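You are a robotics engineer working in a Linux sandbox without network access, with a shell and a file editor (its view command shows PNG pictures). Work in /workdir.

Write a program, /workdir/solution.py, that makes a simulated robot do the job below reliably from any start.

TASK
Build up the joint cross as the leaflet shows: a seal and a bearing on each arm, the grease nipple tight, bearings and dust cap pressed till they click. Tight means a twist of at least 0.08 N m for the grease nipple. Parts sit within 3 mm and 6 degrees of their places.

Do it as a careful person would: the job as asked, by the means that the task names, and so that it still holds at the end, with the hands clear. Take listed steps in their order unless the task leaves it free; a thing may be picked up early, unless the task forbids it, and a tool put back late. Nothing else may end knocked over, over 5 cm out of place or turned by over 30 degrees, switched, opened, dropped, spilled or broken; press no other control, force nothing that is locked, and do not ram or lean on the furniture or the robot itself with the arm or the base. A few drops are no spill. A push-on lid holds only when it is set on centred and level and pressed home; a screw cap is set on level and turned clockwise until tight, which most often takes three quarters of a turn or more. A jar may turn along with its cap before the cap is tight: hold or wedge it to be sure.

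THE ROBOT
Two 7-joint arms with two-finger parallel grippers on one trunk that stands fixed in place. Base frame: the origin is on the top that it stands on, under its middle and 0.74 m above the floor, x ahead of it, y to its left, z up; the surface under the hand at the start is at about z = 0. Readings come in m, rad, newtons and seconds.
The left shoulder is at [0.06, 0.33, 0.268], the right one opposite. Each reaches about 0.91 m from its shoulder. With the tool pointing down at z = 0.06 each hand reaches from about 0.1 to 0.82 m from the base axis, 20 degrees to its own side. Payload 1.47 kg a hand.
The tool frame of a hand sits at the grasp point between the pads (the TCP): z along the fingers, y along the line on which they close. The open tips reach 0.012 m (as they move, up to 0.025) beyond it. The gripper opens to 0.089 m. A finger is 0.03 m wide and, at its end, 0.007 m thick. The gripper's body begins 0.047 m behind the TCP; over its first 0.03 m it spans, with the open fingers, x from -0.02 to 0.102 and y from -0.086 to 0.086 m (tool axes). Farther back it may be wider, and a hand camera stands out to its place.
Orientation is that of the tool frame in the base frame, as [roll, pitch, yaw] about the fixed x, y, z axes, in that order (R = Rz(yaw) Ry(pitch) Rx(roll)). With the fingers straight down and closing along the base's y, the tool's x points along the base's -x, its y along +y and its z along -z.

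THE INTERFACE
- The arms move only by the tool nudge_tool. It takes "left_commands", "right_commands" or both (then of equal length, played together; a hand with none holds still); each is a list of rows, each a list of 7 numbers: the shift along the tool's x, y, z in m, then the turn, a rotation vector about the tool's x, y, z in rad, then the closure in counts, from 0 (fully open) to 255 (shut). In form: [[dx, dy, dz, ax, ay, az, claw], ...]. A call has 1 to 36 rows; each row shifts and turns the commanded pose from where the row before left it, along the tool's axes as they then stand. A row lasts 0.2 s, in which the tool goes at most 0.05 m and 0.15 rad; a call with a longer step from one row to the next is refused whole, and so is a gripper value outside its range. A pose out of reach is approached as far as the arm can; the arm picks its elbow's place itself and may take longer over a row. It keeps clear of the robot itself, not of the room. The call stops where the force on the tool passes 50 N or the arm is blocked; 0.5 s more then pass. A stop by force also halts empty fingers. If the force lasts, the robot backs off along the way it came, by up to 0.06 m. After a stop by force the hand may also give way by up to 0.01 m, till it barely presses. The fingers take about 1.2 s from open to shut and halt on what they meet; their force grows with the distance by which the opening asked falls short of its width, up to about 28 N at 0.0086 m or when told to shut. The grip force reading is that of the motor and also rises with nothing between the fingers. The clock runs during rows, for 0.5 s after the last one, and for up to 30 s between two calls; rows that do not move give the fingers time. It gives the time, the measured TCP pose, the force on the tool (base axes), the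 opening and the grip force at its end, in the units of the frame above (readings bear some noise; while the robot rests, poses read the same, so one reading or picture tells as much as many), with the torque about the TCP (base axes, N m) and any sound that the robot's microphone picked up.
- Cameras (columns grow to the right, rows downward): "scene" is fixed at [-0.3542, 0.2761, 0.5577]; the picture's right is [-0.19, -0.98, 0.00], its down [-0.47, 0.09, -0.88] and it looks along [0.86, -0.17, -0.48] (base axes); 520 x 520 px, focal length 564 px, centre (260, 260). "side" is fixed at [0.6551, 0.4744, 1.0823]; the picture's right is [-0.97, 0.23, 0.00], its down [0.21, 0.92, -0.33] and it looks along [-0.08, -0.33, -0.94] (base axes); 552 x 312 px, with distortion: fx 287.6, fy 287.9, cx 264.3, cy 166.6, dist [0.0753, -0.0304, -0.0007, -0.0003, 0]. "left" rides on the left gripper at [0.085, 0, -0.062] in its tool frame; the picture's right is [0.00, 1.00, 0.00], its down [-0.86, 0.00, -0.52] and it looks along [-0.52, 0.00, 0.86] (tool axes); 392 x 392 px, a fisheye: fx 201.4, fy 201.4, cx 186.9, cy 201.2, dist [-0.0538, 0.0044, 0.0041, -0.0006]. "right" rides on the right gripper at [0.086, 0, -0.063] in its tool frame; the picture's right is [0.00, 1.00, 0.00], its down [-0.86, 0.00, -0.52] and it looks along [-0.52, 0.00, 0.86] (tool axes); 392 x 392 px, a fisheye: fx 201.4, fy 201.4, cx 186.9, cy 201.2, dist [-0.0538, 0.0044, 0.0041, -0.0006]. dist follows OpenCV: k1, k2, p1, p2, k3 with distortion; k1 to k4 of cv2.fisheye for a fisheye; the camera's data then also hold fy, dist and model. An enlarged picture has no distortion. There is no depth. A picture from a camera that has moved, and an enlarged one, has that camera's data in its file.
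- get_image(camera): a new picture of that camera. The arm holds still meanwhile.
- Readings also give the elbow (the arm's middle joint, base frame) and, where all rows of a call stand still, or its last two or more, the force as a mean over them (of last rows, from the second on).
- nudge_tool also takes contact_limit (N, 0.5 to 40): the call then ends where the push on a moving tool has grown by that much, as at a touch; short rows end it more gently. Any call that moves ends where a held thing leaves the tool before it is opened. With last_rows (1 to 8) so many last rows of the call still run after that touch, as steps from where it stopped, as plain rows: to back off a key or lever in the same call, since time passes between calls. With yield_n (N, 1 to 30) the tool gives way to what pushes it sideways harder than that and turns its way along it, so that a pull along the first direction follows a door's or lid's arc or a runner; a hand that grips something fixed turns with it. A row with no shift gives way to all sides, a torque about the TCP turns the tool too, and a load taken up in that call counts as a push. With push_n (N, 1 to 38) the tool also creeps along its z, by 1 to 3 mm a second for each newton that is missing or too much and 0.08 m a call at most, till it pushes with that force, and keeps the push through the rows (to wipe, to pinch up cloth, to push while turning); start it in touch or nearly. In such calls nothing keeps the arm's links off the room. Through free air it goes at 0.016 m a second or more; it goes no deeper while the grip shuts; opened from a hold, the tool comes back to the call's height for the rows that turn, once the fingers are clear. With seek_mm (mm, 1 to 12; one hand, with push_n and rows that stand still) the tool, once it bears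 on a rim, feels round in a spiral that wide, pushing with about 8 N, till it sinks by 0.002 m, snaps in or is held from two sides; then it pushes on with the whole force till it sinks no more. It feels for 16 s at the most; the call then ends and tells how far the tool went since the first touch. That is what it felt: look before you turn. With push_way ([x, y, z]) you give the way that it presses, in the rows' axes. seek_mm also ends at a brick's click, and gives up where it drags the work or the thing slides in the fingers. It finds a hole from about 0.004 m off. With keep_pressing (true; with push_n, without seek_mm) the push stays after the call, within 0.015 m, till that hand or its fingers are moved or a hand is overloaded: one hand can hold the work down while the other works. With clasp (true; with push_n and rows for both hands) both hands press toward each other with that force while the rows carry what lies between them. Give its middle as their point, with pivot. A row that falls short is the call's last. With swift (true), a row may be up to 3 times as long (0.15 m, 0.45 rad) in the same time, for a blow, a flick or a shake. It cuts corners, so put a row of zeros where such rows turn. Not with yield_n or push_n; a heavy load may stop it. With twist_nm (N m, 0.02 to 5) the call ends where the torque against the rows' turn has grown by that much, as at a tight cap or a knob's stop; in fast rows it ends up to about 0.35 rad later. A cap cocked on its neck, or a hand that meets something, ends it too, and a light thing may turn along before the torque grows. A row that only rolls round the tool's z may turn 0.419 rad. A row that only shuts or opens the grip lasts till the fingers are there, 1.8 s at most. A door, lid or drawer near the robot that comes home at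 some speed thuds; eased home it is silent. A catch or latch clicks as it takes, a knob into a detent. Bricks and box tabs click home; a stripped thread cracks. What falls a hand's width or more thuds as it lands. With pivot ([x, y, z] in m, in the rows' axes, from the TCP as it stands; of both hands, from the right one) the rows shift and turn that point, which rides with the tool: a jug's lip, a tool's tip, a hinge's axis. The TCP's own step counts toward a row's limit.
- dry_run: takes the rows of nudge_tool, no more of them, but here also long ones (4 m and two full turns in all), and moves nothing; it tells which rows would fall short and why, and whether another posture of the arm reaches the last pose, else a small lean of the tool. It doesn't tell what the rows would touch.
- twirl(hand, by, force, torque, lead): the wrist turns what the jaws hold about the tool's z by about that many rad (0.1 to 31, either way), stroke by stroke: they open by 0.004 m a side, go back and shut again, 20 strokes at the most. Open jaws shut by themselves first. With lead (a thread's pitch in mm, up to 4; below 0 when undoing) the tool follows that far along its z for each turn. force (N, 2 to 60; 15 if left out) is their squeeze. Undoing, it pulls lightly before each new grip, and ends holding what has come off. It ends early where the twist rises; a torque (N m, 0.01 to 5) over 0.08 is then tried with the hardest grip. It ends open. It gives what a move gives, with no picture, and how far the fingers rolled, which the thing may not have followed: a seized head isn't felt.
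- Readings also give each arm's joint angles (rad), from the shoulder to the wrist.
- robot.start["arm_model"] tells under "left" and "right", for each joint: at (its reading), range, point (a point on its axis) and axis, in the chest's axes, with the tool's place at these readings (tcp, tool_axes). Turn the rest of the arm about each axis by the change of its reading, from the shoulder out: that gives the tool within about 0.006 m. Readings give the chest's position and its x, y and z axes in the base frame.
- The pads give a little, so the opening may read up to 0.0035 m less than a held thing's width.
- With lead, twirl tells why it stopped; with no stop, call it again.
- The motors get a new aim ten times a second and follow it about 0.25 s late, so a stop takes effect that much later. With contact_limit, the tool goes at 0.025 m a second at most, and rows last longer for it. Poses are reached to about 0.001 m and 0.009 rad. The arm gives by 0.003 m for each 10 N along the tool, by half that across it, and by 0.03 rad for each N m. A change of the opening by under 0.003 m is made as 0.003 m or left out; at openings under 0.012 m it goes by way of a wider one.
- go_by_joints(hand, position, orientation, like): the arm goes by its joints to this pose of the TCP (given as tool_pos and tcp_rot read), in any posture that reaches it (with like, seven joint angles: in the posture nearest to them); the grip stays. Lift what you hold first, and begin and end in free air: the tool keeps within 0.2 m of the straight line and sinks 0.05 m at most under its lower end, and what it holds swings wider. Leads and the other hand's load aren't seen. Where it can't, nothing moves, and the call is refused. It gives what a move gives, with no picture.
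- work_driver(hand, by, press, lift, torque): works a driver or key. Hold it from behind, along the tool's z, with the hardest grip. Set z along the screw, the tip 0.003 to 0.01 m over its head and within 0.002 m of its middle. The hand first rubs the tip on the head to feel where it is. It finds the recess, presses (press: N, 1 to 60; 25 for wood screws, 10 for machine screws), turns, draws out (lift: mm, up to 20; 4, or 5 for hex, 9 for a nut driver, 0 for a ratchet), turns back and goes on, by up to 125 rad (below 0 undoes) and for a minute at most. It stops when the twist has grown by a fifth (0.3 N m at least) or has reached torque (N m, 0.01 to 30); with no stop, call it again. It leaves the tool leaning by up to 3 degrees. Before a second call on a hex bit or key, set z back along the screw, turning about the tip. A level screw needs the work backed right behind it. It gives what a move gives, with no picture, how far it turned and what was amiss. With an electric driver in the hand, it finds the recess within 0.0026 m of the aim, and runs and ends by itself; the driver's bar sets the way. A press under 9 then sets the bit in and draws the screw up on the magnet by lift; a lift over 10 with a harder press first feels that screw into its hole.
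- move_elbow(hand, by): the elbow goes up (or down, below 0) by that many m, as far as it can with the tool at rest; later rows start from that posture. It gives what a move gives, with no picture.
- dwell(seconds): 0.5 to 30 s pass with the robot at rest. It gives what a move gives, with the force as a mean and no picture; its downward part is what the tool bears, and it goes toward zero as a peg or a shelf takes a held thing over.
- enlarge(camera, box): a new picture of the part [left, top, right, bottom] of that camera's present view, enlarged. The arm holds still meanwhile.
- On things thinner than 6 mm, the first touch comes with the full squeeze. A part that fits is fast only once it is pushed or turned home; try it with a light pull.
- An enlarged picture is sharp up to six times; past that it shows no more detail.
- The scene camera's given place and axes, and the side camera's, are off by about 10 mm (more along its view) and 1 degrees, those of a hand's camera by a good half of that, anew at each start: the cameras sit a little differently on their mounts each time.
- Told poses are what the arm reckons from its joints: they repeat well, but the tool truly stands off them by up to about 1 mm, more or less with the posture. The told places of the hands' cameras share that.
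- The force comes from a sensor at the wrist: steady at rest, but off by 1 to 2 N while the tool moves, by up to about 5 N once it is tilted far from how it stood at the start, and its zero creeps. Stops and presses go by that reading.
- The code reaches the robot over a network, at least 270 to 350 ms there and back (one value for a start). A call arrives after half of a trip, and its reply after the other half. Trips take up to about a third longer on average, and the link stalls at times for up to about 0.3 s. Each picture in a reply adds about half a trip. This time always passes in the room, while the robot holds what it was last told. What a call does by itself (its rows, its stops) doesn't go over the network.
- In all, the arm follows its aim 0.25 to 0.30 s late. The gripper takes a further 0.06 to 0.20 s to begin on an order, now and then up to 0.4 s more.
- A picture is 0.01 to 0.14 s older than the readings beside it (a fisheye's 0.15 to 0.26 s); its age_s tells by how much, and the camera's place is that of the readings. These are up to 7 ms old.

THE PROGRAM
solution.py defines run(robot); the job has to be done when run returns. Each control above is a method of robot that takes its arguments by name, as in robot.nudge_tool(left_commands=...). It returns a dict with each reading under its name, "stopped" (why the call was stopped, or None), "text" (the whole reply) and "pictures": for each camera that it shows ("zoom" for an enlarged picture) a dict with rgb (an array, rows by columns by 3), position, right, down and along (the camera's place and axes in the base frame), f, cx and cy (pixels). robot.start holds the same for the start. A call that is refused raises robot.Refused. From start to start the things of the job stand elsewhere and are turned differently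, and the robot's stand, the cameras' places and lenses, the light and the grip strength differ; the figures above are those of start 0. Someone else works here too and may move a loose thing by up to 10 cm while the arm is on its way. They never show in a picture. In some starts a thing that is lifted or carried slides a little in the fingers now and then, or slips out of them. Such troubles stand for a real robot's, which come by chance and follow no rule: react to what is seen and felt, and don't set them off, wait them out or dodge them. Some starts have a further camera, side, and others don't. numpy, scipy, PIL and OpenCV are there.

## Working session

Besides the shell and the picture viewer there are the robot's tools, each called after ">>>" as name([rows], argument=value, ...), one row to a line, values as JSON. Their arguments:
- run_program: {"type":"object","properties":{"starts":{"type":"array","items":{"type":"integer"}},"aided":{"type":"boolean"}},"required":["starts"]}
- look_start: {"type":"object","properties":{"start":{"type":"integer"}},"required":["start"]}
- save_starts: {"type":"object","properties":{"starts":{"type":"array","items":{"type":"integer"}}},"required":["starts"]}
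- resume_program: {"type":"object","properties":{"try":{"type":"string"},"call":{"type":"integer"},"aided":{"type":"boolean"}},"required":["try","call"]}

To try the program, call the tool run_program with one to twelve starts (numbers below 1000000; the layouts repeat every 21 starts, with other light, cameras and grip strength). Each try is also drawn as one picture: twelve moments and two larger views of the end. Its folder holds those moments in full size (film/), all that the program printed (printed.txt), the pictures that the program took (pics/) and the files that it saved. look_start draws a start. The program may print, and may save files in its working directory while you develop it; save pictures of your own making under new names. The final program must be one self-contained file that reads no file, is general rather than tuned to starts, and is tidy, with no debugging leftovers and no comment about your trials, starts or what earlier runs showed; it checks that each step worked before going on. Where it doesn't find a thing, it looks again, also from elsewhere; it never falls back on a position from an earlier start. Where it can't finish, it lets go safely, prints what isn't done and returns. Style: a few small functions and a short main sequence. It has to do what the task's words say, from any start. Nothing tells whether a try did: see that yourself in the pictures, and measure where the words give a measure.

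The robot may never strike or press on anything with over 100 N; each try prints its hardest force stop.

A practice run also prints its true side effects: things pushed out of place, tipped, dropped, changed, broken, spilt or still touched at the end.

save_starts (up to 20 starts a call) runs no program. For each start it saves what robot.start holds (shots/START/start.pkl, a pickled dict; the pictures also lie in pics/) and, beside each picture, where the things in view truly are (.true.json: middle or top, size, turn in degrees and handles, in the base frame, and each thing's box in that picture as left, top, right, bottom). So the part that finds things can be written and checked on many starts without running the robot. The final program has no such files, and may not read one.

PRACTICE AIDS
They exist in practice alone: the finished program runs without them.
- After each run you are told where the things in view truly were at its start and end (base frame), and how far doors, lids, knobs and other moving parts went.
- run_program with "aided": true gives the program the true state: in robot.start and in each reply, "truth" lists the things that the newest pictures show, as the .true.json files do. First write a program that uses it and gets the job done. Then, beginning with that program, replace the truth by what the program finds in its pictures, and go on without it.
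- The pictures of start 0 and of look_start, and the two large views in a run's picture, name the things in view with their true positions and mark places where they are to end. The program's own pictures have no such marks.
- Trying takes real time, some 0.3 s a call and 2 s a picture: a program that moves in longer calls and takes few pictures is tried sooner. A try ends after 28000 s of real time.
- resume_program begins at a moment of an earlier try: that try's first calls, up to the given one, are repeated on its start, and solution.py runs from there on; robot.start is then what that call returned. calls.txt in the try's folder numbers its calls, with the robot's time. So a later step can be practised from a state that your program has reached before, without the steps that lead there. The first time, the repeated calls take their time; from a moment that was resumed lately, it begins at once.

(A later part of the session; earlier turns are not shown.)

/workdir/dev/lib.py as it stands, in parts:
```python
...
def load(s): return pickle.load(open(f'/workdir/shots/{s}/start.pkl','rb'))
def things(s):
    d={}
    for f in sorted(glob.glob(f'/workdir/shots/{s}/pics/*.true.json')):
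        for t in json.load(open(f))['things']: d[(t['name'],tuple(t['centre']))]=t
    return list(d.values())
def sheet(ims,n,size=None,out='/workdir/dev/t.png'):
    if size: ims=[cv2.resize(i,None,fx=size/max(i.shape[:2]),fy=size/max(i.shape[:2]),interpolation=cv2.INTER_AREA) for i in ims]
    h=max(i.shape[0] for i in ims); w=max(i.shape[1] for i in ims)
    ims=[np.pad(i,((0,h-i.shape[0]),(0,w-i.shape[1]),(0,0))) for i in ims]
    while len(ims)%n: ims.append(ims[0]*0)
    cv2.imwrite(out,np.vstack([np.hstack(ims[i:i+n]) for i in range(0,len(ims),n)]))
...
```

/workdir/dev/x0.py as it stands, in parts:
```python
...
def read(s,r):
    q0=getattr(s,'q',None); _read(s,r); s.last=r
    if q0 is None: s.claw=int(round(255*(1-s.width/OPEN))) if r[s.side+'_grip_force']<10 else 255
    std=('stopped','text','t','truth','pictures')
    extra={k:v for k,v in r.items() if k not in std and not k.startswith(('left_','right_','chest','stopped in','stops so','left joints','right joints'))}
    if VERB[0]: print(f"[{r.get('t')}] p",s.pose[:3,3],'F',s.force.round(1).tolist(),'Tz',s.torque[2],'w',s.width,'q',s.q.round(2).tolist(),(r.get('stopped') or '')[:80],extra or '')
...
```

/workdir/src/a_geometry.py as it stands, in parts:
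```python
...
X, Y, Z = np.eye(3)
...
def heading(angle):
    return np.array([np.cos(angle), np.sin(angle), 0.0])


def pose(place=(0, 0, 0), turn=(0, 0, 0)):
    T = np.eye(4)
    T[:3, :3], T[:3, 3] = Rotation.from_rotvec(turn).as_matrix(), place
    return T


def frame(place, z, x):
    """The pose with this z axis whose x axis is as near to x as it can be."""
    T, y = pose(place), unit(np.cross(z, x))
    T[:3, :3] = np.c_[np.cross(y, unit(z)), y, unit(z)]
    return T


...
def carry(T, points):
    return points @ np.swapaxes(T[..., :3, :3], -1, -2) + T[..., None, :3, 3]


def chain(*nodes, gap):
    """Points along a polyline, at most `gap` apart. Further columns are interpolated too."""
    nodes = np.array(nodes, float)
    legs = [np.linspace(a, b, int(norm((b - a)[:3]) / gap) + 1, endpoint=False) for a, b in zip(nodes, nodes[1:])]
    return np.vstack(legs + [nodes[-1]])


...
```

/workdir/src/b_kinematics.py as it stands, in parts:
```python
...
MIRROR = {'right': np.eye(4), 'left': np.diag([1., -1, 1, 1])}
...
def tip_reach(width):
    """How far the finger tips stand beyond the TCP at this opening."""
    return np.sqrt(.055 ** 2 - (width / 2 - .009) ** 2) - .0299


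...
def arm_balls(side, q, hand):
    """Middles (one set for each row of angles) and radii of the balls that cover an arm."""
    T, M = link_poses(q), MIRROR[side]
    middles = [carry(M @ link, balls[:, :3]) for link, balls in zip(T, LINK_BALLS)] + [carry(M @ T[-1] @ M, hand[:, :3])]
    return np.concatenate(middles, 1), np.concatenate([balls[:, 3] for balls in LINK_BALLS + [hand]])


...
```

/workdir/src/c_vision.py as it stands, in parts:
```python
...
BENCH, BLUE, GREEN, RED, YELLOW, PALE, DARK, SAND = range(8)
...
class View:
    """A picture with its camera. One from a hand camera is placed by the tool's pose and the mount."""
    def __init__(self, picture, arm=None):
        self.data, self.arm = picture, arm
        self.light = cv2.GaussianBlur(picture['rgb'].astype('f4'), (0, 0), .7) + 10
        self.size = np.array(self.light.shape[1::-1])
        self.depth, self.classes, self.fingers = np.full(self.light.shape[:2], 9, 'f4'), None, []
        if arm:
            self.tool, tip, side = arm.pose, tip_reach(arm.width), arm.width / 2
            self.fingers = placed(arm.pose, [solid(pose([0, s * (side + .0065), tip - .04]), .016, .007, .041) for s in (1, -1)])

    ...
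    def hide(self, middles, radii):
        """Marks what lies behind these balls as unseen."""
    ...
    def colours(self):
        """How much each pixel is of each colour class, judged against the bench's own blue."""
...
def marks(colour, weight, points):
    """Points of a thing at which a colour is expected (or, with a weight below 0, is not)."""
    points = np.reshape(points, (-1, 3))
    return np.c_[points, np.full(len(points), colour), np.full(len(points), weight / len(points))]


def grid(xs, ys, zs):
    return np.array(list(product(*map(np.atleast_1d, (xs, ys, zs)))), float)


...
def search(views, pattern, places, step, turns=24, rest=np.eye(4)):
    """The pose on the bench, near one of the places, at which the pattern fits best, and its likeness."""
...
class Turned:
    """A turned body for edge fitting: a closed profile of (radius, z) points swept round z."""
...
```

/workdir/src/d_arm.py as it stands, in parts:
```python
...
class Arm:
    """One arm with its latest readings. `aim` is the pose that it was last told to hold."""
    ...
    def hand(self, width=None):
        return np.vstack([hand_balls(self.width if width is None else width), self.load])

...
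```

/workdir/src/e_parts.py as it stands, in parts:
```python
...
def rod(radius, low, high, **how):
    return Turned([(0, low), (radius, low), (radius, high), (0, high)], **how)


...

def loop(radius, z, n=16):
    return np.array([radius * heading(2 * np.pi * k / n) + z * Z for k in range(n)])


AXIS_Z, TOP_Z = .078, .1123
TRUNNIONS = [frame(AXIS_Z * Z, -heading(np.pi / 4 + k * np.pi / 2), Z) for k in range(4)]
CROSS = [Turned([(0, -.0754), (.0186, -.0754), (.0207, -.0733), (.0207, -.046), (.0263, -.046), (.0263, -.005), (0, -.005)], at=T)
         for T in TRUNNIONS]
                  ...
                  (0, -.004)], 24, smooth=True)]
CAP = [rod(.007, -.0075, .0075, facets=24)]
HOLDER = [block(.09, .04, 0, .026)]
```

```bash
cd /workdir; cat dev/lib.py dev/x0.py dev/quiet.py dev/mk.sh dev/fake.py dev/room0.py dev/col.py; ls shots/0 shots/0/pics 2>/dev/null; python -c "
import json,glob
f=glob.glob('shots/0/**/*scene*.true.json',recursive=True); print(f); print(open(f[0]).read()[:3000])"
```

```text
import glob,pickle,json,sys,time

for _f in sorted(glob.glob('/workdir/src/[a-x]_*.py')): exec(compile(open(_f).read(),_f,'exec'))
np.set_printoptions(precision=4,suppress=True,linewidth=170)
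def load(s): return pickle.load(open(f'/workdir/shots/{s}/start.pkl','rb'))
def things(s):
    d={}
    for f in sorted(glob.glob(f'/workdir/shots/{s}/pics/*.true.json')):
        for t in json.load(open(f))['things']: d[(t['name'],tuple(t['centre']))]=t
    return list(d.values())
def sheet(ims,n,size=None,out='/workdir/dev/t.png'):
    if size: ims=[cv2.resize(i,None,fx=size/max(i.shape[:2]),fy=size/max(i.shape[:2]),interpolation=cv2.INTER_AREA) for i in ims]
    h=max(i.shape[0] for i in ims); w=max(i.shape[1] for i in ims)
    ims=[np.pad(i,((0,h-i.shape[0]),(0,w-i.shape[1]),(0,0))) for i in ims]
    while len(ims)%n: ims.append(ims[0]*0)
    cv2.imwrite(out,np.vstack([np.hstack(ims[i:i+n]) for i in range(0,len(ims),n)]))
class Dummy:
    def __init__(s,T,w,mount): s.pose,s.width,s.mount=T,w,mount
def overlay(view,items,scale=1.,blockers=()):
    im=cv2.resize(view.data['rgb'][:,:,::-1],None,fx=scale,fy=scale,interpolation=cv2.INTER_CUBIC)
    for model,T in items:
        P,_=outline(model,T,view,view.camera(),blockers)
        for u in (view.project(carry(T,P))[0]+.5)*scale-.5: cv2.circle(im,tuple(int(round(a*16)) for a in u),12,(255,0,255),-1,cv2.LINE_AA,4)
    return im
M0=pose([0.0942,-0.0051,-0.0759],[-0.4326,-0.4093,1.5238])

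import pickle
np.set_printoptions(precision=4,suppress=True,linewidth=160)
MOUNT=pose([0.0942,-0.0051,-0.0759],[-0.4326,-0.4093,1.5238])
LOG=[]
_read=Arm.read
def read(s,r):
    q0=getattr(s,'q',None); _read(s,r); s.last=r
    if q0 is None: s.claw=int(round(255*(1-s.width/OPEN))) if r[s.side+'_grip_force']<10 else 255
    std=('stopped','text','t','truth','pictures')
    extra={k:v for k,v in r.items() if k not in std and not k.startswith(('left_','right_','chest','stopped in','stops so','left joints','right joints'))}
    if VERB[0]: print(f"[{r.get('t')}] p",s.pose[:3,3],'F',s.force.round(1).tolist(),'Tz',s.torque[2],'w',s.width,'q',s.q.round(2).tolist(),(r.get('stopped') or '')[:80],extra or '')
VERB=[0]
Arm.read=read
def go(arm,paths,solids,width=None):
    i,q,c=ways(arm.side,paths,arm.hand(width),solids)
    c=c+.05*norm(q-arm.q,axis=1); k=np.argmin(c); print('go',len(c),i[k],q[k].round(2),c[k].round(2))
    v=VERB[0]; VERB[0]=0
    for n in route(arm.side,arm.q,q[k],arm.hand(),solids)[1:]: arm.swing(n)
    VERB[0]=v; print('  got',arm.q.round(2))
    return paths[i[k]]
def zoom(arm,P,rad,tag=''):
    v=carry(inv(arm.pose@MOUNT),np.array([P]))[0]; r=np.hypot(*v[:2]); th=np.arctan2(r,v[2]); u=np.array([186.9,201.2])+201.4*th*(1-.0538*th**2)*v[:2]/r; h=max(201.4*rad/norm(v),32)
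    r=arm.robot.enlarge(camera=arm.side,box=[int(round(x)) for x in np.clip([u[0]-h,u[1]-h,u[0]+h,u[1]+h],0,392)])
    pc=r['pictures']['zoom']; pc.update(tool=arm.pose,tag=tag,w=arm.width); LOG.append(pc); pickle.dump(LOG,open('log.pkl','wb')); return View(pc,arm) if 'rgb' in pc else None
def tr(arm,name):
    for t in arm.robot.get_image(camera=arm.side).get('truth',[]):
        if name in t['name'] and norm(t['centre']-arm.pose[:3,3])<.3: print('   truth',t['name'],t['centre'],t['size'],t['yaw'],t['tilt'],'in tool',carry(inv(arm.pose),np.array([t['centre']]))[0]); return t
SC=None
def zoomfix(robot,P,rad,cam='scene'):
    p={'position':[-0.3542,0.2761,0.5577],'right':[-0.19,-0.98,0],'down':[-0.47,0.09,-0.88],'along':[0.86,-0.17,-0.48]}
    v=np.array([p['right'],p['down'],p['along']])@(np.array(P)-p['position']); u=260+564*v[:2]/v[2]; h=564*rad/v[2]
    robot.enlarge(camera=cam,box=[int(x) for x in np.clip([u[0]-h,u[1]-h,u[0]+h,u[1]+h],0,519)])
def viewpose(P,dist,yaw,lean=0.):
    T=frame((0,0,0),-Z,heading(yaw))@pose(turn=(.5439-lean)*Y); c=T@MOUNT
    return shifted(T,P-dist*c[:3,2]-c[:3,3])
C=np.array([0.3689,0.0451,0.0787])
def room0(other):
    return MAST+other.solids(.02)+[solid(pose(C),.034),*[solid(pose(C*[1,1,0])@T,.03,.085) for T in TRUNNIONS[:2]],solid(pose(C*[1,1,0]),.075,.075,.012),solid(pose([.553,-.318,.13]),.21,.1,.135),solid(pose([.592,-.073,.03],.31*Z),.095,.065,.037)]

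def _quiet(run):
    def f(robot):
        try: run(robot)
        except Exception:
            import traceback; print(traceback.format_exc())
        finally: print("\n"*1500)
    return f
run=_quiet(run)
cat /workdir/src/[a-e]_*.py /workdir/dev/x0.py /workdir/dev/$1.py /workdir/dev/quiet.py > /workdir/solution.py
"""kinematic stand-in: python dev/fake.py START runs solution.py with no physics"""
import sys,pickle,numpy as np,os
ns={}; exec(compile(open('/workdir/solution.py').read().replace('"\\n"*1500','""'),'solution.py','exec'),ns); globals().update({k:v for k,v in ns.items() if k[0]!='_'})
class Fake:
    class Refused(Exception): pass
    def __init__(s,n):
        s.start=pickle.load(open(f'/workdir/shots/{n}/start.pkl','rb')); s.q={h:np.array(s.start[h+'_joint angles']) for h in MIRROR}; s.w={h:OPEN for h in MIRROR}; s.t=0
    def reply(s):
        r={'t':s.t,'stopped':None,'text':''}; s.t+=1
        for h,q in s.q.items():
            T=tool_poses(h,q)[0]; r.update({h+'_tool_pos':T[:3,3],h+'_tcp_rot':Rotation.from_matrix(T[:3,:3]).as_euler('xyz'),h+'_joint angles':q,h+'_grip_width':s.w[h],h+'_wrist_force':[0,0,0],h+'_wrist_torque':[0,0,0],h+'_grip_force':0})
        return r
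    def nudge_tool(s,**k):
        for h in MIRROR:
            for row in k.get(h+'_commands',[]):
                assert norm(row[:3])<=.05 and norm(row[3:6])<=.15
                T=tool_poses(h,s.q[h])[0]@pose(row[:3],row[3:6]); q,ok=reach(h,T[None],[s.q[h]]); s.q[h]=q[0]; s.w[h]=max(OPEN*(1-row[6]/255),.017)
                if not ok[0]: print('FAKE: out of reach')
        return s.reply()
    def go_by_joints(s,hand,position,orientation,like): s.q[hand]=np.array(like); return s.reply()
    def dwell(s,**k): return s.reply()
    def twirl(s,**k): return s.reply()
    def enlarge(s,**k): return {'pictures':{'zoom':{}}}
    def get_image(s,**k): return {'pictures':{}}
os.chdir('/tmp'); run(Fake(int(sys.argv[1])))
import sys; sys.path.insert(0,'/workdir/dev')
from fit0 import *
def load(s): return pickle.load(open(f'/workdir/shots/{s}/start.pkl','rb'))
def pj(pc,X):
    v=(X-pc['position'])@np.array([pc['right'],pc['down'],pc['along']]).T
    if pc.get('model')=='fisheye':
        r=np.hypot(v[...,0],v[...,1]); th=np.arctan2(r,v[...,2]); k=pc['dist']
        xy=(th*(1+k[0]*th**2+k[1]*th**4+k[2]*th**6+k[3]*th**8)/r)[...,None]*v[...,:2]; ok=th<1.05
    else:
        xy=v[...,:2]/v[...,2:]; r2=(xy**2).sum(-1); ok=(v[...,2]>0)&(r2<1.5)
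        if 'dist' in pc: k=pc['dist']; xy=xy*(1+k[0]*r2+k[1]*r2**2)[...,None]
    u=np.array([pc['cx'],pc['cy']])+pc['f']*xy-.5
    u[~ok]=-100
    return u
if __name__=='__main__':
    rows=[]
    for s in (0,4,14):
        st=load(s); g=np.mgrid[1.5:-0.7:-0.005,1.1:-1.1:-0.005]; X=np.dstack([g[0],g[1],0*g[0]]); ims=[]
        for c,pc in st['pictures'].items():
            u=pj(pc,X).astype('f4'); im=cv2.remap(pc['rgb'][:,:,::-1],u[...,0],u[...,1],cv2.INTER_LINEAR)
            for k in np.arange(-1,1.6,.5):
                cv2.line(im,(0,int((1.5-k)*200)),(440,int((1.5-k)*200)),(0,255,255),1); cv2.line(im,(int((1.1-k)*200),0),(int((1.1-k)*200),440),(0,255,255),1)
            cv2.circle(im,(220,300),3,(0,0,255),-1)
            ims.append(im)
        rows.append(np.hstack(ims))
    cv2.imwrite('dev/t.png',np.vstack(rows))
import sys,json,glob; sys.path.insert(0,'/workdir/dev')
from room0 import *
def things(s):
    d={}
    for f in sorted(glob.glob(f'/workdir/shots/{s}/pics/*.true.json')):
        for t in json.load(open(f))['things']: d[(t['name'],tuple(t['centre']))]=t
    return list(d.values())
def chroma(rgb):
    im=np.log(cv2.GaussianBlur(rgb.astype('f4'),(0,0),0.6)+8)
    return np.dstack([im[...,0]-im[...,1],im[...,2]-im[...,1],im[...,1]])
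if __name__=='__main__':
    H=np.zeros((2,500,500,3)); N=np.zeros((2,500,500)); tt=[]
    for s in range(20):
        st=load(s)
        for c,pc in st['pictures'].items():
            ch=chroma(pc['rgb']); m=(ch[...,1]-ch[...,0]>0.2)&(ch[...,2]>4)
            T=np.median(ch[m],0); tt.append(T); d=ch-T
            for k,(a,b) in enumerate((((d[...,0]+.8)*180,(1-d[...,1])*180),((d[...,0]-d[...,1]+1.2)*120,(1.2-d[...,2])*140))):
                a=a.astype(int).clip(0,499); b=b.astype(int).clip(0,499)
                np.add.at(N[k],(b,a),1); np.add.at(H[k],(b,a),pc['rgb'][...,::-1])
    print(np.mean(tt,0),np.std(tt,0),np.min(tt,0),np.max(tt,0))
    ims=[]
    for k in range(2):
        im=H[k]/np.maximum(N[k],1)[...,None]; im[N[k]<3]=255
        d=cv2.applyColorMap((np.log1p(N[k])*24).clip(0,255).astype('u1'),cv2.COLORMAP_JET)
        for x in (im,d):
            x=x.astype('u1')
            for g in np.arange(-3,3,.5):
                xx=int((g+.8)*180 if k==0 else (g+1.2)*120); yy=int((1-g)*180 if k==0 else (1.2-g)*140); c=(0,0,0) if g==0 else (160,160,160)
                cv2.line(x,(xx,0),(xx,500),c,1); cv2.line(x,(0,yy),(500,yy),c,1)
            ims.append(x)
    cv2.imwrite('dev/t.png',np.hstack(ims[:3]))
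shots/0:
pics
start.pkl

shots/0/pics:
000_left.json
000_left.png
000_left.true.json
000_right.json
000_right.png
000_right.true.json
000_scene.json
000_scene.png
000_scene.true.json
000_side.json
000_side.png
000_side.true.json
['shots/0/pics/000_scene.true.json']
{"time_s": 0.0, "things": [{"name": "red seal", "centre": [0.627, -0.019, 0.037], "size": [0.058, 0.058, 0.01], "yaw": -162.0, "tilt": 90, "foot_top_z": [0.008, 0.066], "box": [292, 231, 311, 259]}, {"name": "red seal", "centre": [0.532, -0.051, 0.037], "size": [0.058, 0.058, 0.01], "yaw": -162.0, "tilt": 90, "foot_top_z": [0.008, 0.066], "box": [320, 251, 342, 280]}, {"name": "red seal", "centre": [0.879, 0.231, 0.037], "size": [0.058, 0.058, 0.01], "yaw": -171.0, "tilt": 90, "foot_top_z": [0.008, 0.066], "box": [164, 194, 173, 220]}, {"name": "red seal", "centre": [0.78, 0.216, 0.037], "size": [0.058, 0.058, 0.01], "yaw": -171.0, "tilt": 90, "foot_top_z": [0.008, 0.066], "box": [173, 211, 184, 237]}, {"name": "needle bearing", "centre": [0.65, -0.091, 0.038], "size": [0.06, 0.059, 0.027], "yaw": -162.0, "tilt": 90, "foot_top_z": [0.008, 0.067], "box": [318, 221, 345, 251]}, {"name": "needle bearing", "centre": [0.555, -0.122, 0.038], "size": [0.06, 0.059, 0.027], "yaw": -162.0, "tilt": 90, "foot_top_z": [0.008, 0.067], "box": [348, 240, 378, 273]}, {"name": "needle bearing", "centre": [0.891, 0.157, 0.038], "size": [0.06, 0.059, 0.027], "yaw": -171.0, "tilt": 90, "foot_top_z": [0.008, 0.067], "box": [191, 189, 209, 216]}, {"name": "needle bearing", "centre": [0.792, 0.142, 0.038], "size": [0.06, 0.059, 0.027], "yaw": -171.0, "tilt": 90, "foot_top_z": [0.008, 0.067], "box": [202, 204, 221, 233]}, {"name": "grease nipple", "centre": [0.139, 0.018, 0.009], "size": [0.02, 0.017, 0.029], "yaw": 79.0, "tilt": 90,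 "foot_top_z": [0.0, 0.017], "box": [367, 428, 381, 448]}, {"name": "yellow dust cap", "centre": [0.116, 0.051, 0.034], "size": [0.014, 0.014, 0.015], "yaw": -95.0, "tilt": 0, "foot_top_z": [0.026, 0.041], "box": [349, 432, 362, 449]}, {"name": "leaflet", "centre": [0.553, -0.318, 0.133], "size": [0.42, 0.193, 0.265], "yaw": 179.0, "tilt": 0, "foot_top_z": [0.0, 0.265], "box": [372, 106, 520, 328]}, {"name": "nipple holder", "centre": [0.14, 0.049, 0.017], "size": [0.09, 0.04, 0.034], "yaw": 175.0, "tilt": 0, "foot_top_z": [0.0, 0.034], "box": [326, 404, 376, 474]}, {"name": "bearing cradle", "centre": [0.592, -0.073, 0.008], "size": [0.19, 0.13, 0.015], "yaw": -162.0, "tilt": 0, "foot_top_z": [0.0, 0.015], "box": [279, 241, 388, 295]}]}
```

View /workdir/start0/pics/000_scene.png

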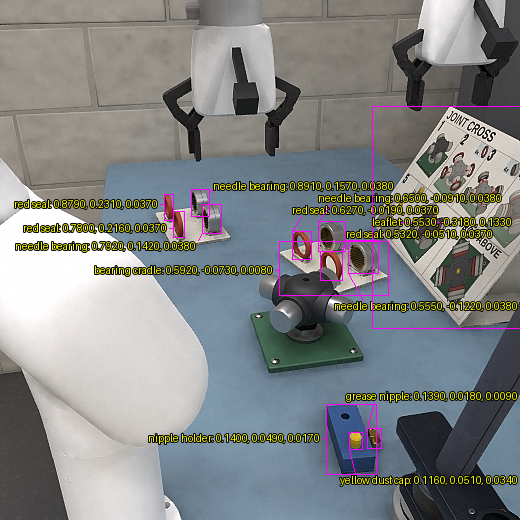

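```bash
cd /workdir; cat > dev/lay.py <<'E'
from lib import *
for s in range(20):
    th=things(s); st=load(s)
    def f(n): return ' '.join('(%.2f,%.2f,%d)'%(t['centre'][0],t['centre'][1],t['yaw']) for t in th if t['name']==n)
    print(s,'side' if 'side' in st['pictures'] else '-','scene',np.round(st['pictures']['scene']['position'],2),'cr',f('bearing cradle'),'lf',f('leaflet'),'h',f('nipple holder'),'n',f('grease nipple'),'cap',f('yellow dust cap'),'L',np.round(st['left_tool_pos'],2),'R',np.round(st['right_tool_pos'],2))
E
cd dev; python lay.py; python - <<'E'
from lib import *
sheet([load(s)['pictures']['scene']['rgb'][:,:,::-1] for s in range(20)],5,330)
E
```

```text
0 side scene [-0.35  0.28  0.56] cr (0.59,-0.07,-162) lf (0.55,-0.32,179) h (0.14,0.05,175) n (0.14,0.02,79) cap (0.12,0.05,-95) L [0.36 0.15 0.33] R [ 0.36 -0.14  0.38]
1 side scene [0.73 1.56 0.6 ] cr (0.50,0.16,174) lf (0.53,-0.04,-86) h  n (0.18,0.02,39) cap (0.05,0.11,-67) L [0.36 0.15 0.4 ] R [ 0.37 -0.12  0.35]
2 side scene [-0.39  0.24  0.36] cr (0.49,0.06,-159) lf (0.65,-0.32,-161) h  n (0.16,0.07,-41) cap (0.06,0.13,-91) L [0.34 0.2  0.38] R [ 0.36 -0.15  0.31]
3 side scene [0.3  1.03 0.54] cr (0.48,0.42,-136) (0.32,0.27,-129) lf (0.55,0.06,-127) h  n (0.06,0.10,133) cap (0.02,-0.13,-57) L [0.41 0.42 0.4 ] R [0.31 0.06 0.4 ]
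4 side scene [ 1.15 -0.63  0.37] cr (0.41,-0.11,3) (0.15,-0.12,5) lf (0.58,0.21,12) h  n (0.78,-0.03,-119) cap (0.80,-0.19,127) L [0.49 0.08 0.4 ] R [ 0.32 -0.23  0.38]
5 side scene [1.2  0.63 0.55] cr (0.54,0.17,142) lf (0.50,-0.30,-172) h (0.21,0.08,166) n (0.09,0.04,-64) cap (0.19,0.09,-104) L [0.38 0.26 0.29] R [ 0.53 -0.08  0.35]
6 side scene [ 0.4  -1.05  0.46] cr (0.23,-0.12,-45) (0.13,0.13,-61) lf (0.50,-0.02,-49) h  n (0.57,-0.34,-141) cap (0.56,-0.48,32) L [0.38 0.08 0.34] R [ 0.34 -0.32  0.39]
7 side scene [ 1.13 -0.58  0.45] cr (0.40,-0.04,6) (0.15,-0.12,14) lf (0.58,0.25,-16) h (0.70,-0.22,21) n (0.75,-0.06,159) cap (0.72,-0.21,111) L [0.38 0.08 0.32] R [ 0.38 -0.27  0.31]
8 side scene [ 1.22 -0.33  0.52] cr (0.22,0.06,-29) (0.48,0.05,2) lf (0.57,0.27,-4) h  n (0.58,-0.12,-149) cap (0.81,-0.22,54) L [0.35 0.18 0.37] R [ 0.37 -0.12  0.37]
9 side scene [1.19 0.62 0.5 ] cr (0.57,0.07,176) lf (0.62,-0.30,178) h (0.22,0.14,151) n (0.47,-0.04,155) cap (0.20,0.16,-119) L [0.41 0.21 0.31] R [ 0.36 -0.15  0.36]
10 side scene [ 1.3  -0.39  0.42] cr (0.44,-0.06,-19) (0.18,0.00,26) lf (0.61,0.24,2) h  n (0.60,0.06,32) cap (0.89,-0.04,108) L [0.38 0.11 0.35] R [ 0.55 -0.33  0.35]
11 side scene [ 1.36 -0.28  0.39] cr (0.49,-0.02,-28) (0.21,-0.11,11) lf (0.57,0.31,4) h  n (0.56,-0.16,84) cap (0.89,-0.24,104) L [0.39 0.05 0.34] R [ 0.4  -0.23  0.34]
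12 side scene [-0.41 -0.84  0.5 ] cr (0.17,-0.10,-76) (0.15,0.16,-100) lf (0.61,-0.18,-90) h (0.33,-0.56,-91) n (0.26,-0.53,70) cap (0.33,-0.58,-1) L [ 0.39 -0.05  0.3 ] R [ 0.32 -0.33  0.38]
13 side scene [ 1.19 -0.48  0.41] cr (0.43,-0.06,5) (0.19,-0.05,38) lf (0.62,0.21,-5) h  n (0.57,-0.08,-58) cap (0.77,-0.24,88) L [0.38 0.09 0.39] R [ 0.36 -0.29  0.32]
14 side scene [-0.1  -0.03  0.77] cr (0.20,-0.12,-105) (0.17,0.12,-111) lf (0.55,-0.07,-100) h (0.29,-0.47,-113) n (0.26,-0.60,121) cap (0.28,-0.50,-23) L [ 0.32 -0.06  0.38] R [ 0.39 -0.51  0.32]
15 side scene [-0.33  0.19  0.49] cr  lf (0.55,-0.32,-177) h (0.24,0.18,-167) n (0.13,0.00,-96) cap (0.22,0.17,-77) L [0.34 0.19 0.37] R [ 0.35 -0.17  0.36]
16 side scene [ 0.47 -1.09  0.39] cr (0.30,-0.22,-91) (0.17,0.07,-83) lf (0.53,-0.15,-82) h (0.21,-0.67,-99) n (0.16,-0.54,-99) cap (0.21,-0.69,-9) L [ 0.39 -0.04  0.31] R [ 0.4  -0.49  0.37]
17 side scene [-0.31  0.18  0.41] cr (0.59,0.13,-153) lf (0.55,-0.28,-168) h (0.21,0.16,179) n (0.17,-0.00,-175) cap (0.18,0.16,-91) L [0.33 0.21 0.35] R [ 0.38 -0.07  0.34]
18 side scene [-0.72  0.25  0.45] cr (0.61,-0.04,176) lf (0.61,-0.27,-169) h (0.23,-0.03,149) n (0.10,0.13,105) cap (0.20,-0.02,-121) L [0.35 0.17 0.35] R [ 0.38 -0.08  0.35]
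19 side scene [-0.46 -1.28  0.6 ] cr (0.15,-0.12,-84) lf (0.55,-0.10,-95) h (0.10,-0.47,-58) n (0.21,-0.63,-31) cap (0.11,-0.49,32) L [ 0.32 -0.03  0.4 ] R [ 0.34 -0.48  0.38]
```

View /workdir/dev/t.png

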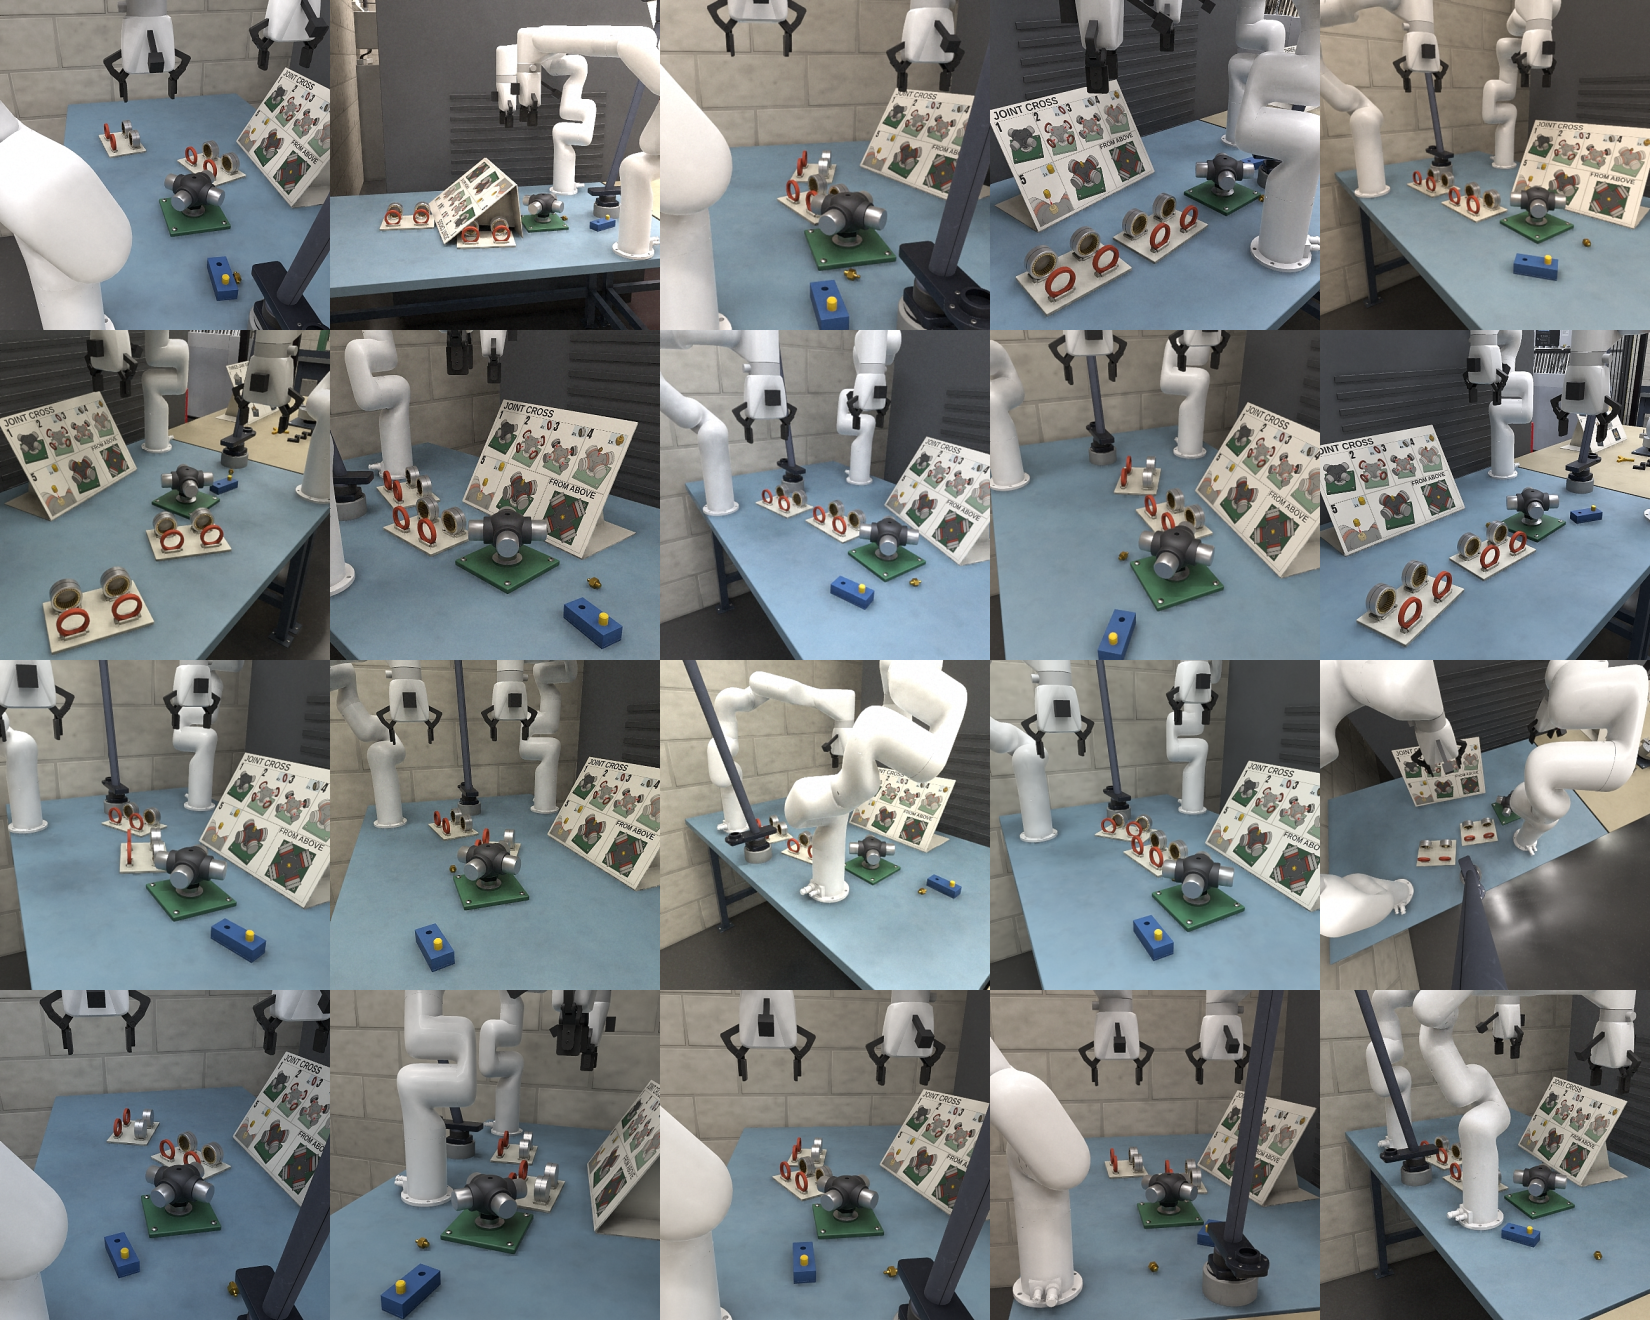

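```bash
cd /workdir/dev; cat >> lib.py <<'E'
PAL=np.array([(200,170,120),(255,0,0),(0,200,0),(0,0,255),(0,255,255),(255,255,255),(70,0,70),(0,120,200)],'f4')
def classim(v):
    c=v.colours(); k=c.argmax(-1); m=c.max(-1)[...,None]
    im=(PAL[k]*m+(1-m)*110)
    im[v.depth<9]*=.5
    return im.astype('u1')
class R0:
    def __init__(s,n): s.start=load(n)
E
python - <<'E'
from lib import *
ims=[]
for s in (3,7,12,15):
    r=R0(s); arms={h:Arm(r,h) for h in MIRROR}
    for c in ('scene','left','side'):
        v=View(r.start['pictures'][c],arms.get(c))
        ims+= [v.data['rgb'][:,:,::-1],classim(v)]
sheet(ims,6,280)
E
```

```text
(no output)
```

View /workdir/dev/t.png

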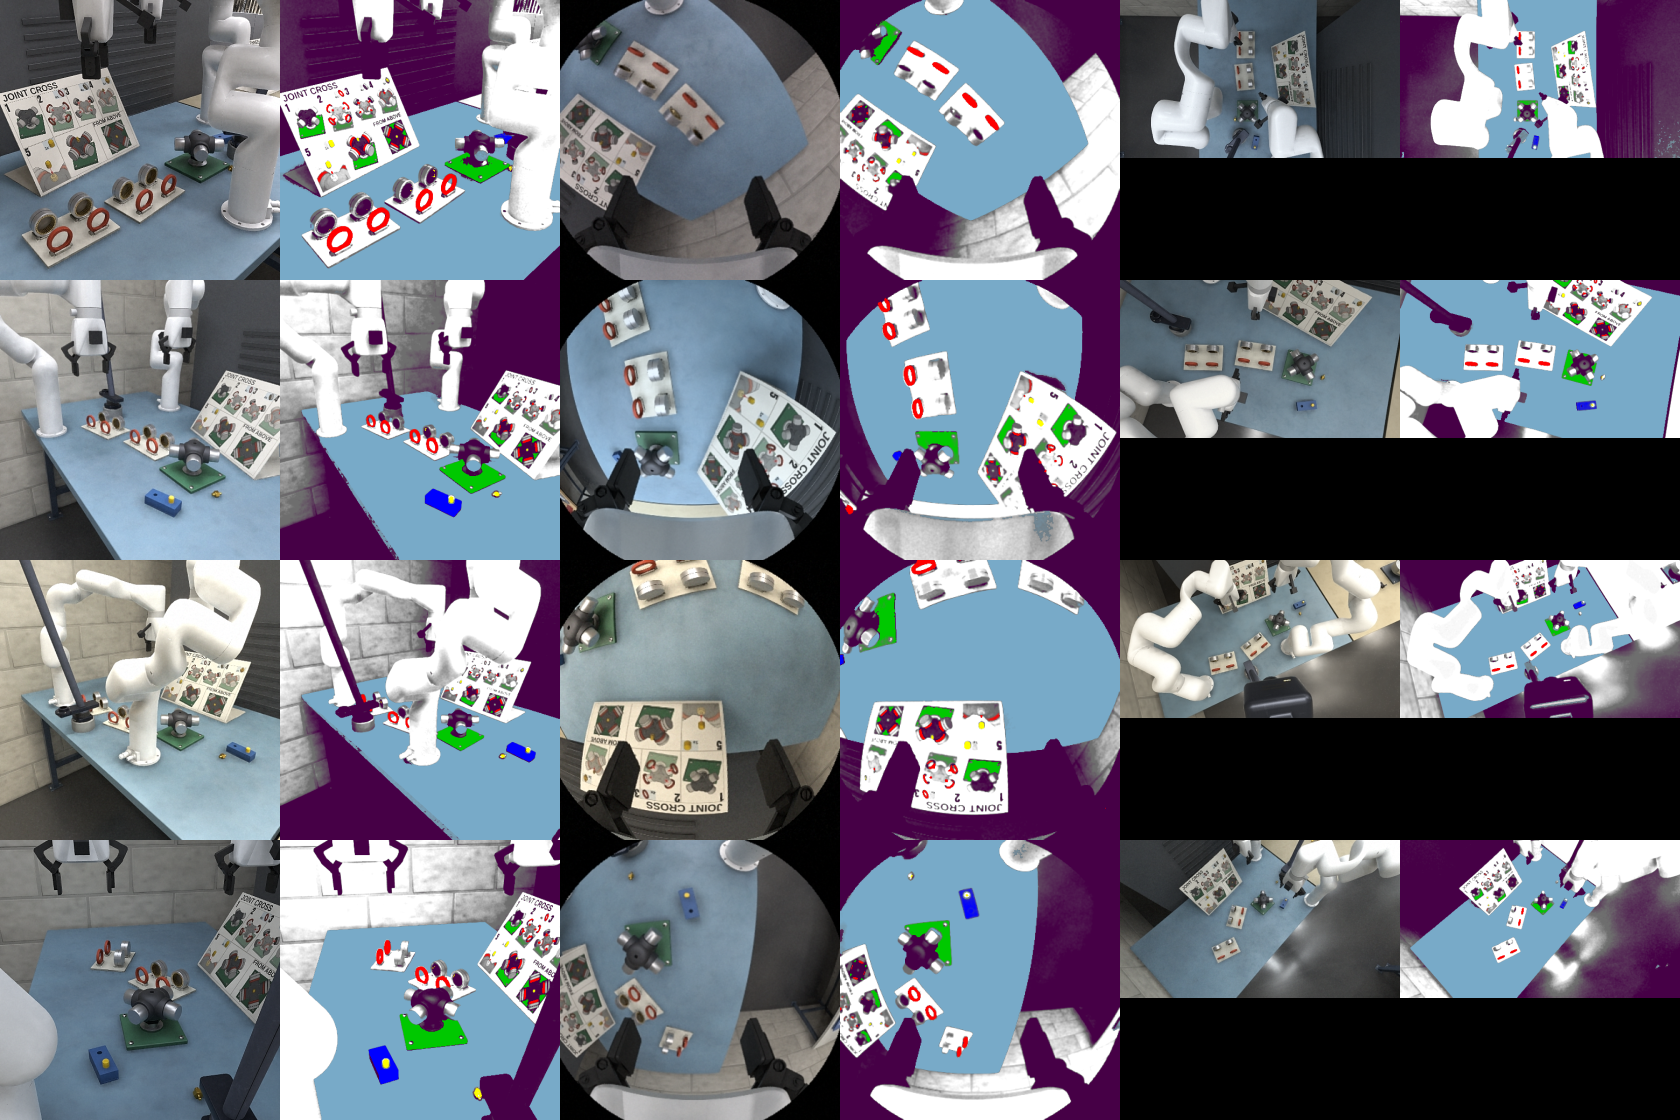

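```bash
cd /workdir; python - <<'E'
import re
s=open('src/e_parts.py').read()
s=s.replace("CAP = [rod(.007, -.0075, .0075, facets=24)]","CAP = [Turned([(0, -.0075), (.0055, -.0075), (.007, -.0055), (.007, .0075), (0, .0075)], 24)]")
s=s.replace('''def loop(radius, z, n=16):
    return np.array([radius * heading(2 * np.pi * k / n) + z * Z for k in range(n)])
''','''def loop(radius, z, n=16):
    return np.array([radius * heading(2 * np.pi * k / n) + z * Z for k in range(n)])


def border(x, y, z, gap):
    return chain((x, y, z), (-x, y, z), (-x, -y, z), (x, -y, z), (x, y, z), gap=gap)[1:]
''')
s+='''
BOARD = pose([0, 0, .1325], .94 * X)
TOPPLED = pose([0, 0, .0], -0.0 * X)
SLOTS = {name: [frame([x, y, z], -Y, Z) for x in (-.05, .05)] for name, y, z in (('seal', -.04, .037), ('bearing', .035, .0378))}

BENCH_MARKS = np.vstack(
    [marks(BENCH, weight, border(.7 + out, .42 + out, 0, .12)) for out, weight in ((-.1, .3), (-.04, .3), (-.012, .4), (.015, -.4), (.045, -.3), (.1, -.3))]
    + [marks(DARK, .1, grid(np.linspace(-.3, .5, 5), .45, [.2, .35, .5])), marks(PALE, .2, grid(-.75, np.linspace(-.4, .4, 5), [.1, .3, .5]))])
LEAFLET_MARKS = np.vstack([marks(PALE, .6, carry(BOARD, border(.2, .155, 0, .04))), marks(PALE, -.5, carry(BOARD, border(.225, .18, 0, .04))),
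                           marks(BENCH, -.5, carry(BOARD, grid(np.linspace(-.19, .19, 7), np.linspace(-.14, .14, 5), 0))),
                           marks(GREEN, .5, carry(BOARD, grid(np.linspace(-.19, .19, 12), np.linspace(-.14, .1, 8), 0)))])
CROSS_MARKS = np.vstack([marks(GREEN, .7, border(.066, .066, .0095, .015)), marks(GREEN, -.5, border(.088, .088, .005, .02)),
                         marks(DARK, .2, loop(.018, .1, 8)), marks(PALE, .1, [carry(T, -.062 * Z[None]) for T in TRUNNIONS])])
CRADLE_MARKS = np.vstack([marks(RED, .6, [carry(T, loop(.0255, 0, 12)) for T in SLOTS['seal']]),
                          marks(RED, -.3, [carry(T, loop(.0255, 0, 6)) for T in SLOTS['bearing']]),
                          marks(PALE, .4, border(.087, .057, .008, .02)), marks(PALE, -.3, border(.108, .078, 0, .03)),
                          marks(BENCH, -.3, [carry(T, loop(.02, 0, 6)) for T in SLOTS['bearing']])])
'''
open('src/e_parts.py','w').write(s)
s=open('src/c_vision.py').read()
s=s.replace("""            self.tool, tip, side = arm.pose, tip_reach(arm.width), arm.width / 2
""","""            self.tool, tip, side = arm.pose, tip_reach(arm.width), arm.width / 2
""")
open('src/c_vision.py','w').write(s)
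E
cd dev; cat > s1.py <<'E'
from lib import *
POLE=chain((0,0,.04,.055),(-.015,0,.1,.03),(-.3,0,.95,.03),gap=.03)
def views_of(s,side=True):
    r=R0(s); arms={h:Arm(r,h) for h in MIRROR}; out=[]
    for c,pc in r.start['pictures'].items():
        if c=='side' and not side: continue
        v=View(pc,arms.get(c))
        for a in arms.values():
            m,rr=arm_balls(a.side,a.q,a.hand()); k=np.ones(len(rr),bool)
            if a.side==c: k=~((np.arange(len(rr))>=len(rr)-6)|(np.arange(len(rr))<len(rr)-len(a.hand()))&(np.arange(len(rr))>len(rr)-len(a.hand())-14))
            v.hide(m[0][k],rr[k])
        v.hide(POLE[:,:3],POLE[:,3])
        if c in arms: v.depth[315:]=0
        out.append(v)
    return out
def yaw(T): return np.degrees(np.arctan2(T[1,0],T[0,0]))
if __name__=='__main__':
  ims=[]
  for s in range(20):
    V=views_of(s,side=int(sys.argv[1])); t=time.time()
    B,b=search(V,BENCH_MARKS,grid(np.arange(-.6,.61,.1),np.arange(-.6,.61,.1),0),.1,36); t1=time.time()
    L,l=search(V,LEAFLET_MARKS,carry(B,grid(np.arange(-.5,.51,.05),np.arange(-.3,.41,.05),0)),.05,24); t2=time.time()
    P=carry(BOARD,grid(np.linspace(-.19,.19,9),np.linspace(-.14,.14,7),0))
    for v in V: v.hide(carry(L,P),np.full(len(P),.032))
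    C,c=search(V,CROSS_MARKS,carry(B,grid(np.arange(-.6,.61,.03),np.arange(-.35,.36,.03),0)),.03,11);t3=time.time()
    lf=[t for t in things(s) if t['name']=='leaflet'][0]
    print(s,'B',B[:2,3].round(3),round(yaw(B),1),round(b,2),'L err',(L[:2,3]-lf['centre'][:2]).round(3),round((yaw(L)-lf['yaw']+180)%360-180),round(l,2),'inB',(inv(B)@L)[:2,3].round(2),'C',C[:2,3].round(3),(inv(B)@C)[:2,3].round(3),round(yaw(inv(B)@C)%90),round(c,2),'t %.1f %.1f %.1f'%(t1-t,t2-t1,t3-t2))
    if s in (0,6,12,14): ims+=[classim(v) for v in V]
  sheet(ims,4,300)
E
python s1.py 1
```

```text
0 B [ 0.628 -0.036] -179.9 0.59 L err [0.001 0.004] 0 0.32 inB [0.07 0.28] C [0.372 0.051] [ 0.255 -0.087] 89 0.58 t 1.2 1.0 0.5
1 B [ 0.513 -0.034] -0.4 0.59 L err [-0.07   0.028] -180 0.24 inB [-0.05  0.02] C [0.274 0.048] [-0.24  0.08] 0 0.51 t 1.1 0.9 0.5
2 B [ 0.52  -0.033] 179.7 0.63 L err [0.007 0.004] 1 0.43 inB [-0.14  0.28] C [0.269 0.047] [ 0.251 -0.079] 1 0.52 t 1.1 1.0 0.5
3 B [0.408 0.216] -134.8 0.62 L err [0.01  0.002] 0 0.31 inB [0.   0.22] C [0.165 0.08 ] [ 0.269 -0.076] 0 0.44 t 1.1 1.0 0.5
4 B [0.38  0.028] -177.7 0.56 L err [0.004 0.055] -151 0.25 inB [-0.22 -0.22] C [ 0.639 -0.035] [-0.256  0.073] 89 0.46 t 1.1 0.9 0.5
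5 B [ 0.623 -0.039] 179.9 0.61 L err [0.003 0.008] 0 0.39 inB [0.12 0.26] C [0.366 0.055] [ 0.257 -0.094] 89 0.54 t 1.0 0.9 0.5
6 B [ 0.284 -0.034] 135.3 0.54 L err [ 0.006 -0.   ] -2 0.36 inB [-0.15 -0.16] C [ 0.412 -0.267] [-0.255  0.076] 0 0.5 t 1.1 0.9 0.5
7 B [0.385 0.022] 0.4 0.58 L err [0.044 0.114] 179 0.32 inB [0.24 0.34] C [ 0.634 -0.045] [ 0.249 -0.069] 89 0.52 t 1.0 0.9 0.4
8 B [0.404 0.025] -0.2 0.5 L err [ 0.    -0.001] -1 0.32 inB [0.17 0.24] C [ 0.677 -0.049] [ 0.273 -0.073] 1 0.47 t 1.0 0.9 0.5
9 B [ 0.644 -0.03 ] 179.8 0.54 L err [-0.002 -0.055] 156 0.25 inB [0.02 0.32] C [0.371 0.04 ] [ 0.273 -0.069] 90 0.54 t 1.1 0.9 0.4
10 B [0.38 0.03] 0.7 0.55 L err [ 0.005 -0.002] 0 0.4 inB [0.24 0.21] C [ 0.673 -0.052] [ 0.293 -0.085] 90 0.53 t 1.1 0.9 0.5
11 B [ 0.438 -0.024] 0.5 0.6 L err [0.    0.001] 0 0.41 inB [0.14 0.34] C [ 0.678 -0.098] [ 0.239 -0.076] 1 0.47 t 1.1 0.9 0.5
12 B [ 0.315 -0.073] -89.0 0.64 L err [0.003 0.005] 1 0.31 inB [0.11 0.29] C [ 0.257 -0.331] [ 0.258 -0.062] 89 0.49 t 1.0 0.9 0.5
13 B [ 0.423 -0.026] -0.5 0.62 L err [ 0.008 -0.009] -2 0.34 inB [0.21 0.23] C [ 0.682 -0.097] [ 0.26  -0.069] 0 0.51 t 1.1 1.0 0.5
14 B [ 0.332 -0.061] -90.0 0.72 L err [0.002 0.016] 1 0.31 inB [-0.01  0.22] C [ 0.254 -0.333] [ 0.272 -0.077] 2 0.48 t 1.1 1.0 0.5
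15 B [ 0.628 -0.036] -179.8 0.62 L err [-0.003 -0.005] -1 0.33 inB [0.08 0.29] C [0.368 0.032] [ 0.259 -0.068] 90 0.56 t 1.1 1.0 0.5
16 B [ 0.315 -0.171] -89.7 0.63 L err [0.002 0.001] 1 0.32 inB [-0.02  0.21] C [ 0.26 -0.43] [ 0.258 -0.057] 4 0.47 t 1.1 1.0 0.5
17 B [ 0.62  -0.026] 179.1 0.51 L err [0.007 0.009] 1 0.32 inB [0.06 0.25] C [0.373 0.049] [ 0.249 -0.071] 0 0.55 t 1.1 0.9 0.5
18 B [ 0.612 -0.03 ] -179.9 0.55 L err [-0.004  0.006] 3 0.32 inB [0.   0.24] C [0.365 0.044] [ 0.246 -0.074] 89 0.53 t 1.0 0.9 0.5
19 B [ 0.327 -0.068] 90.1 0.61 L err [-0.001 -0.   ] 1 0.31 inB [-0.03 -0.22] C [ 0.26  -0.327] [-0.259  0.068] 89 0.52 t 1.0 0.9 0.5
```

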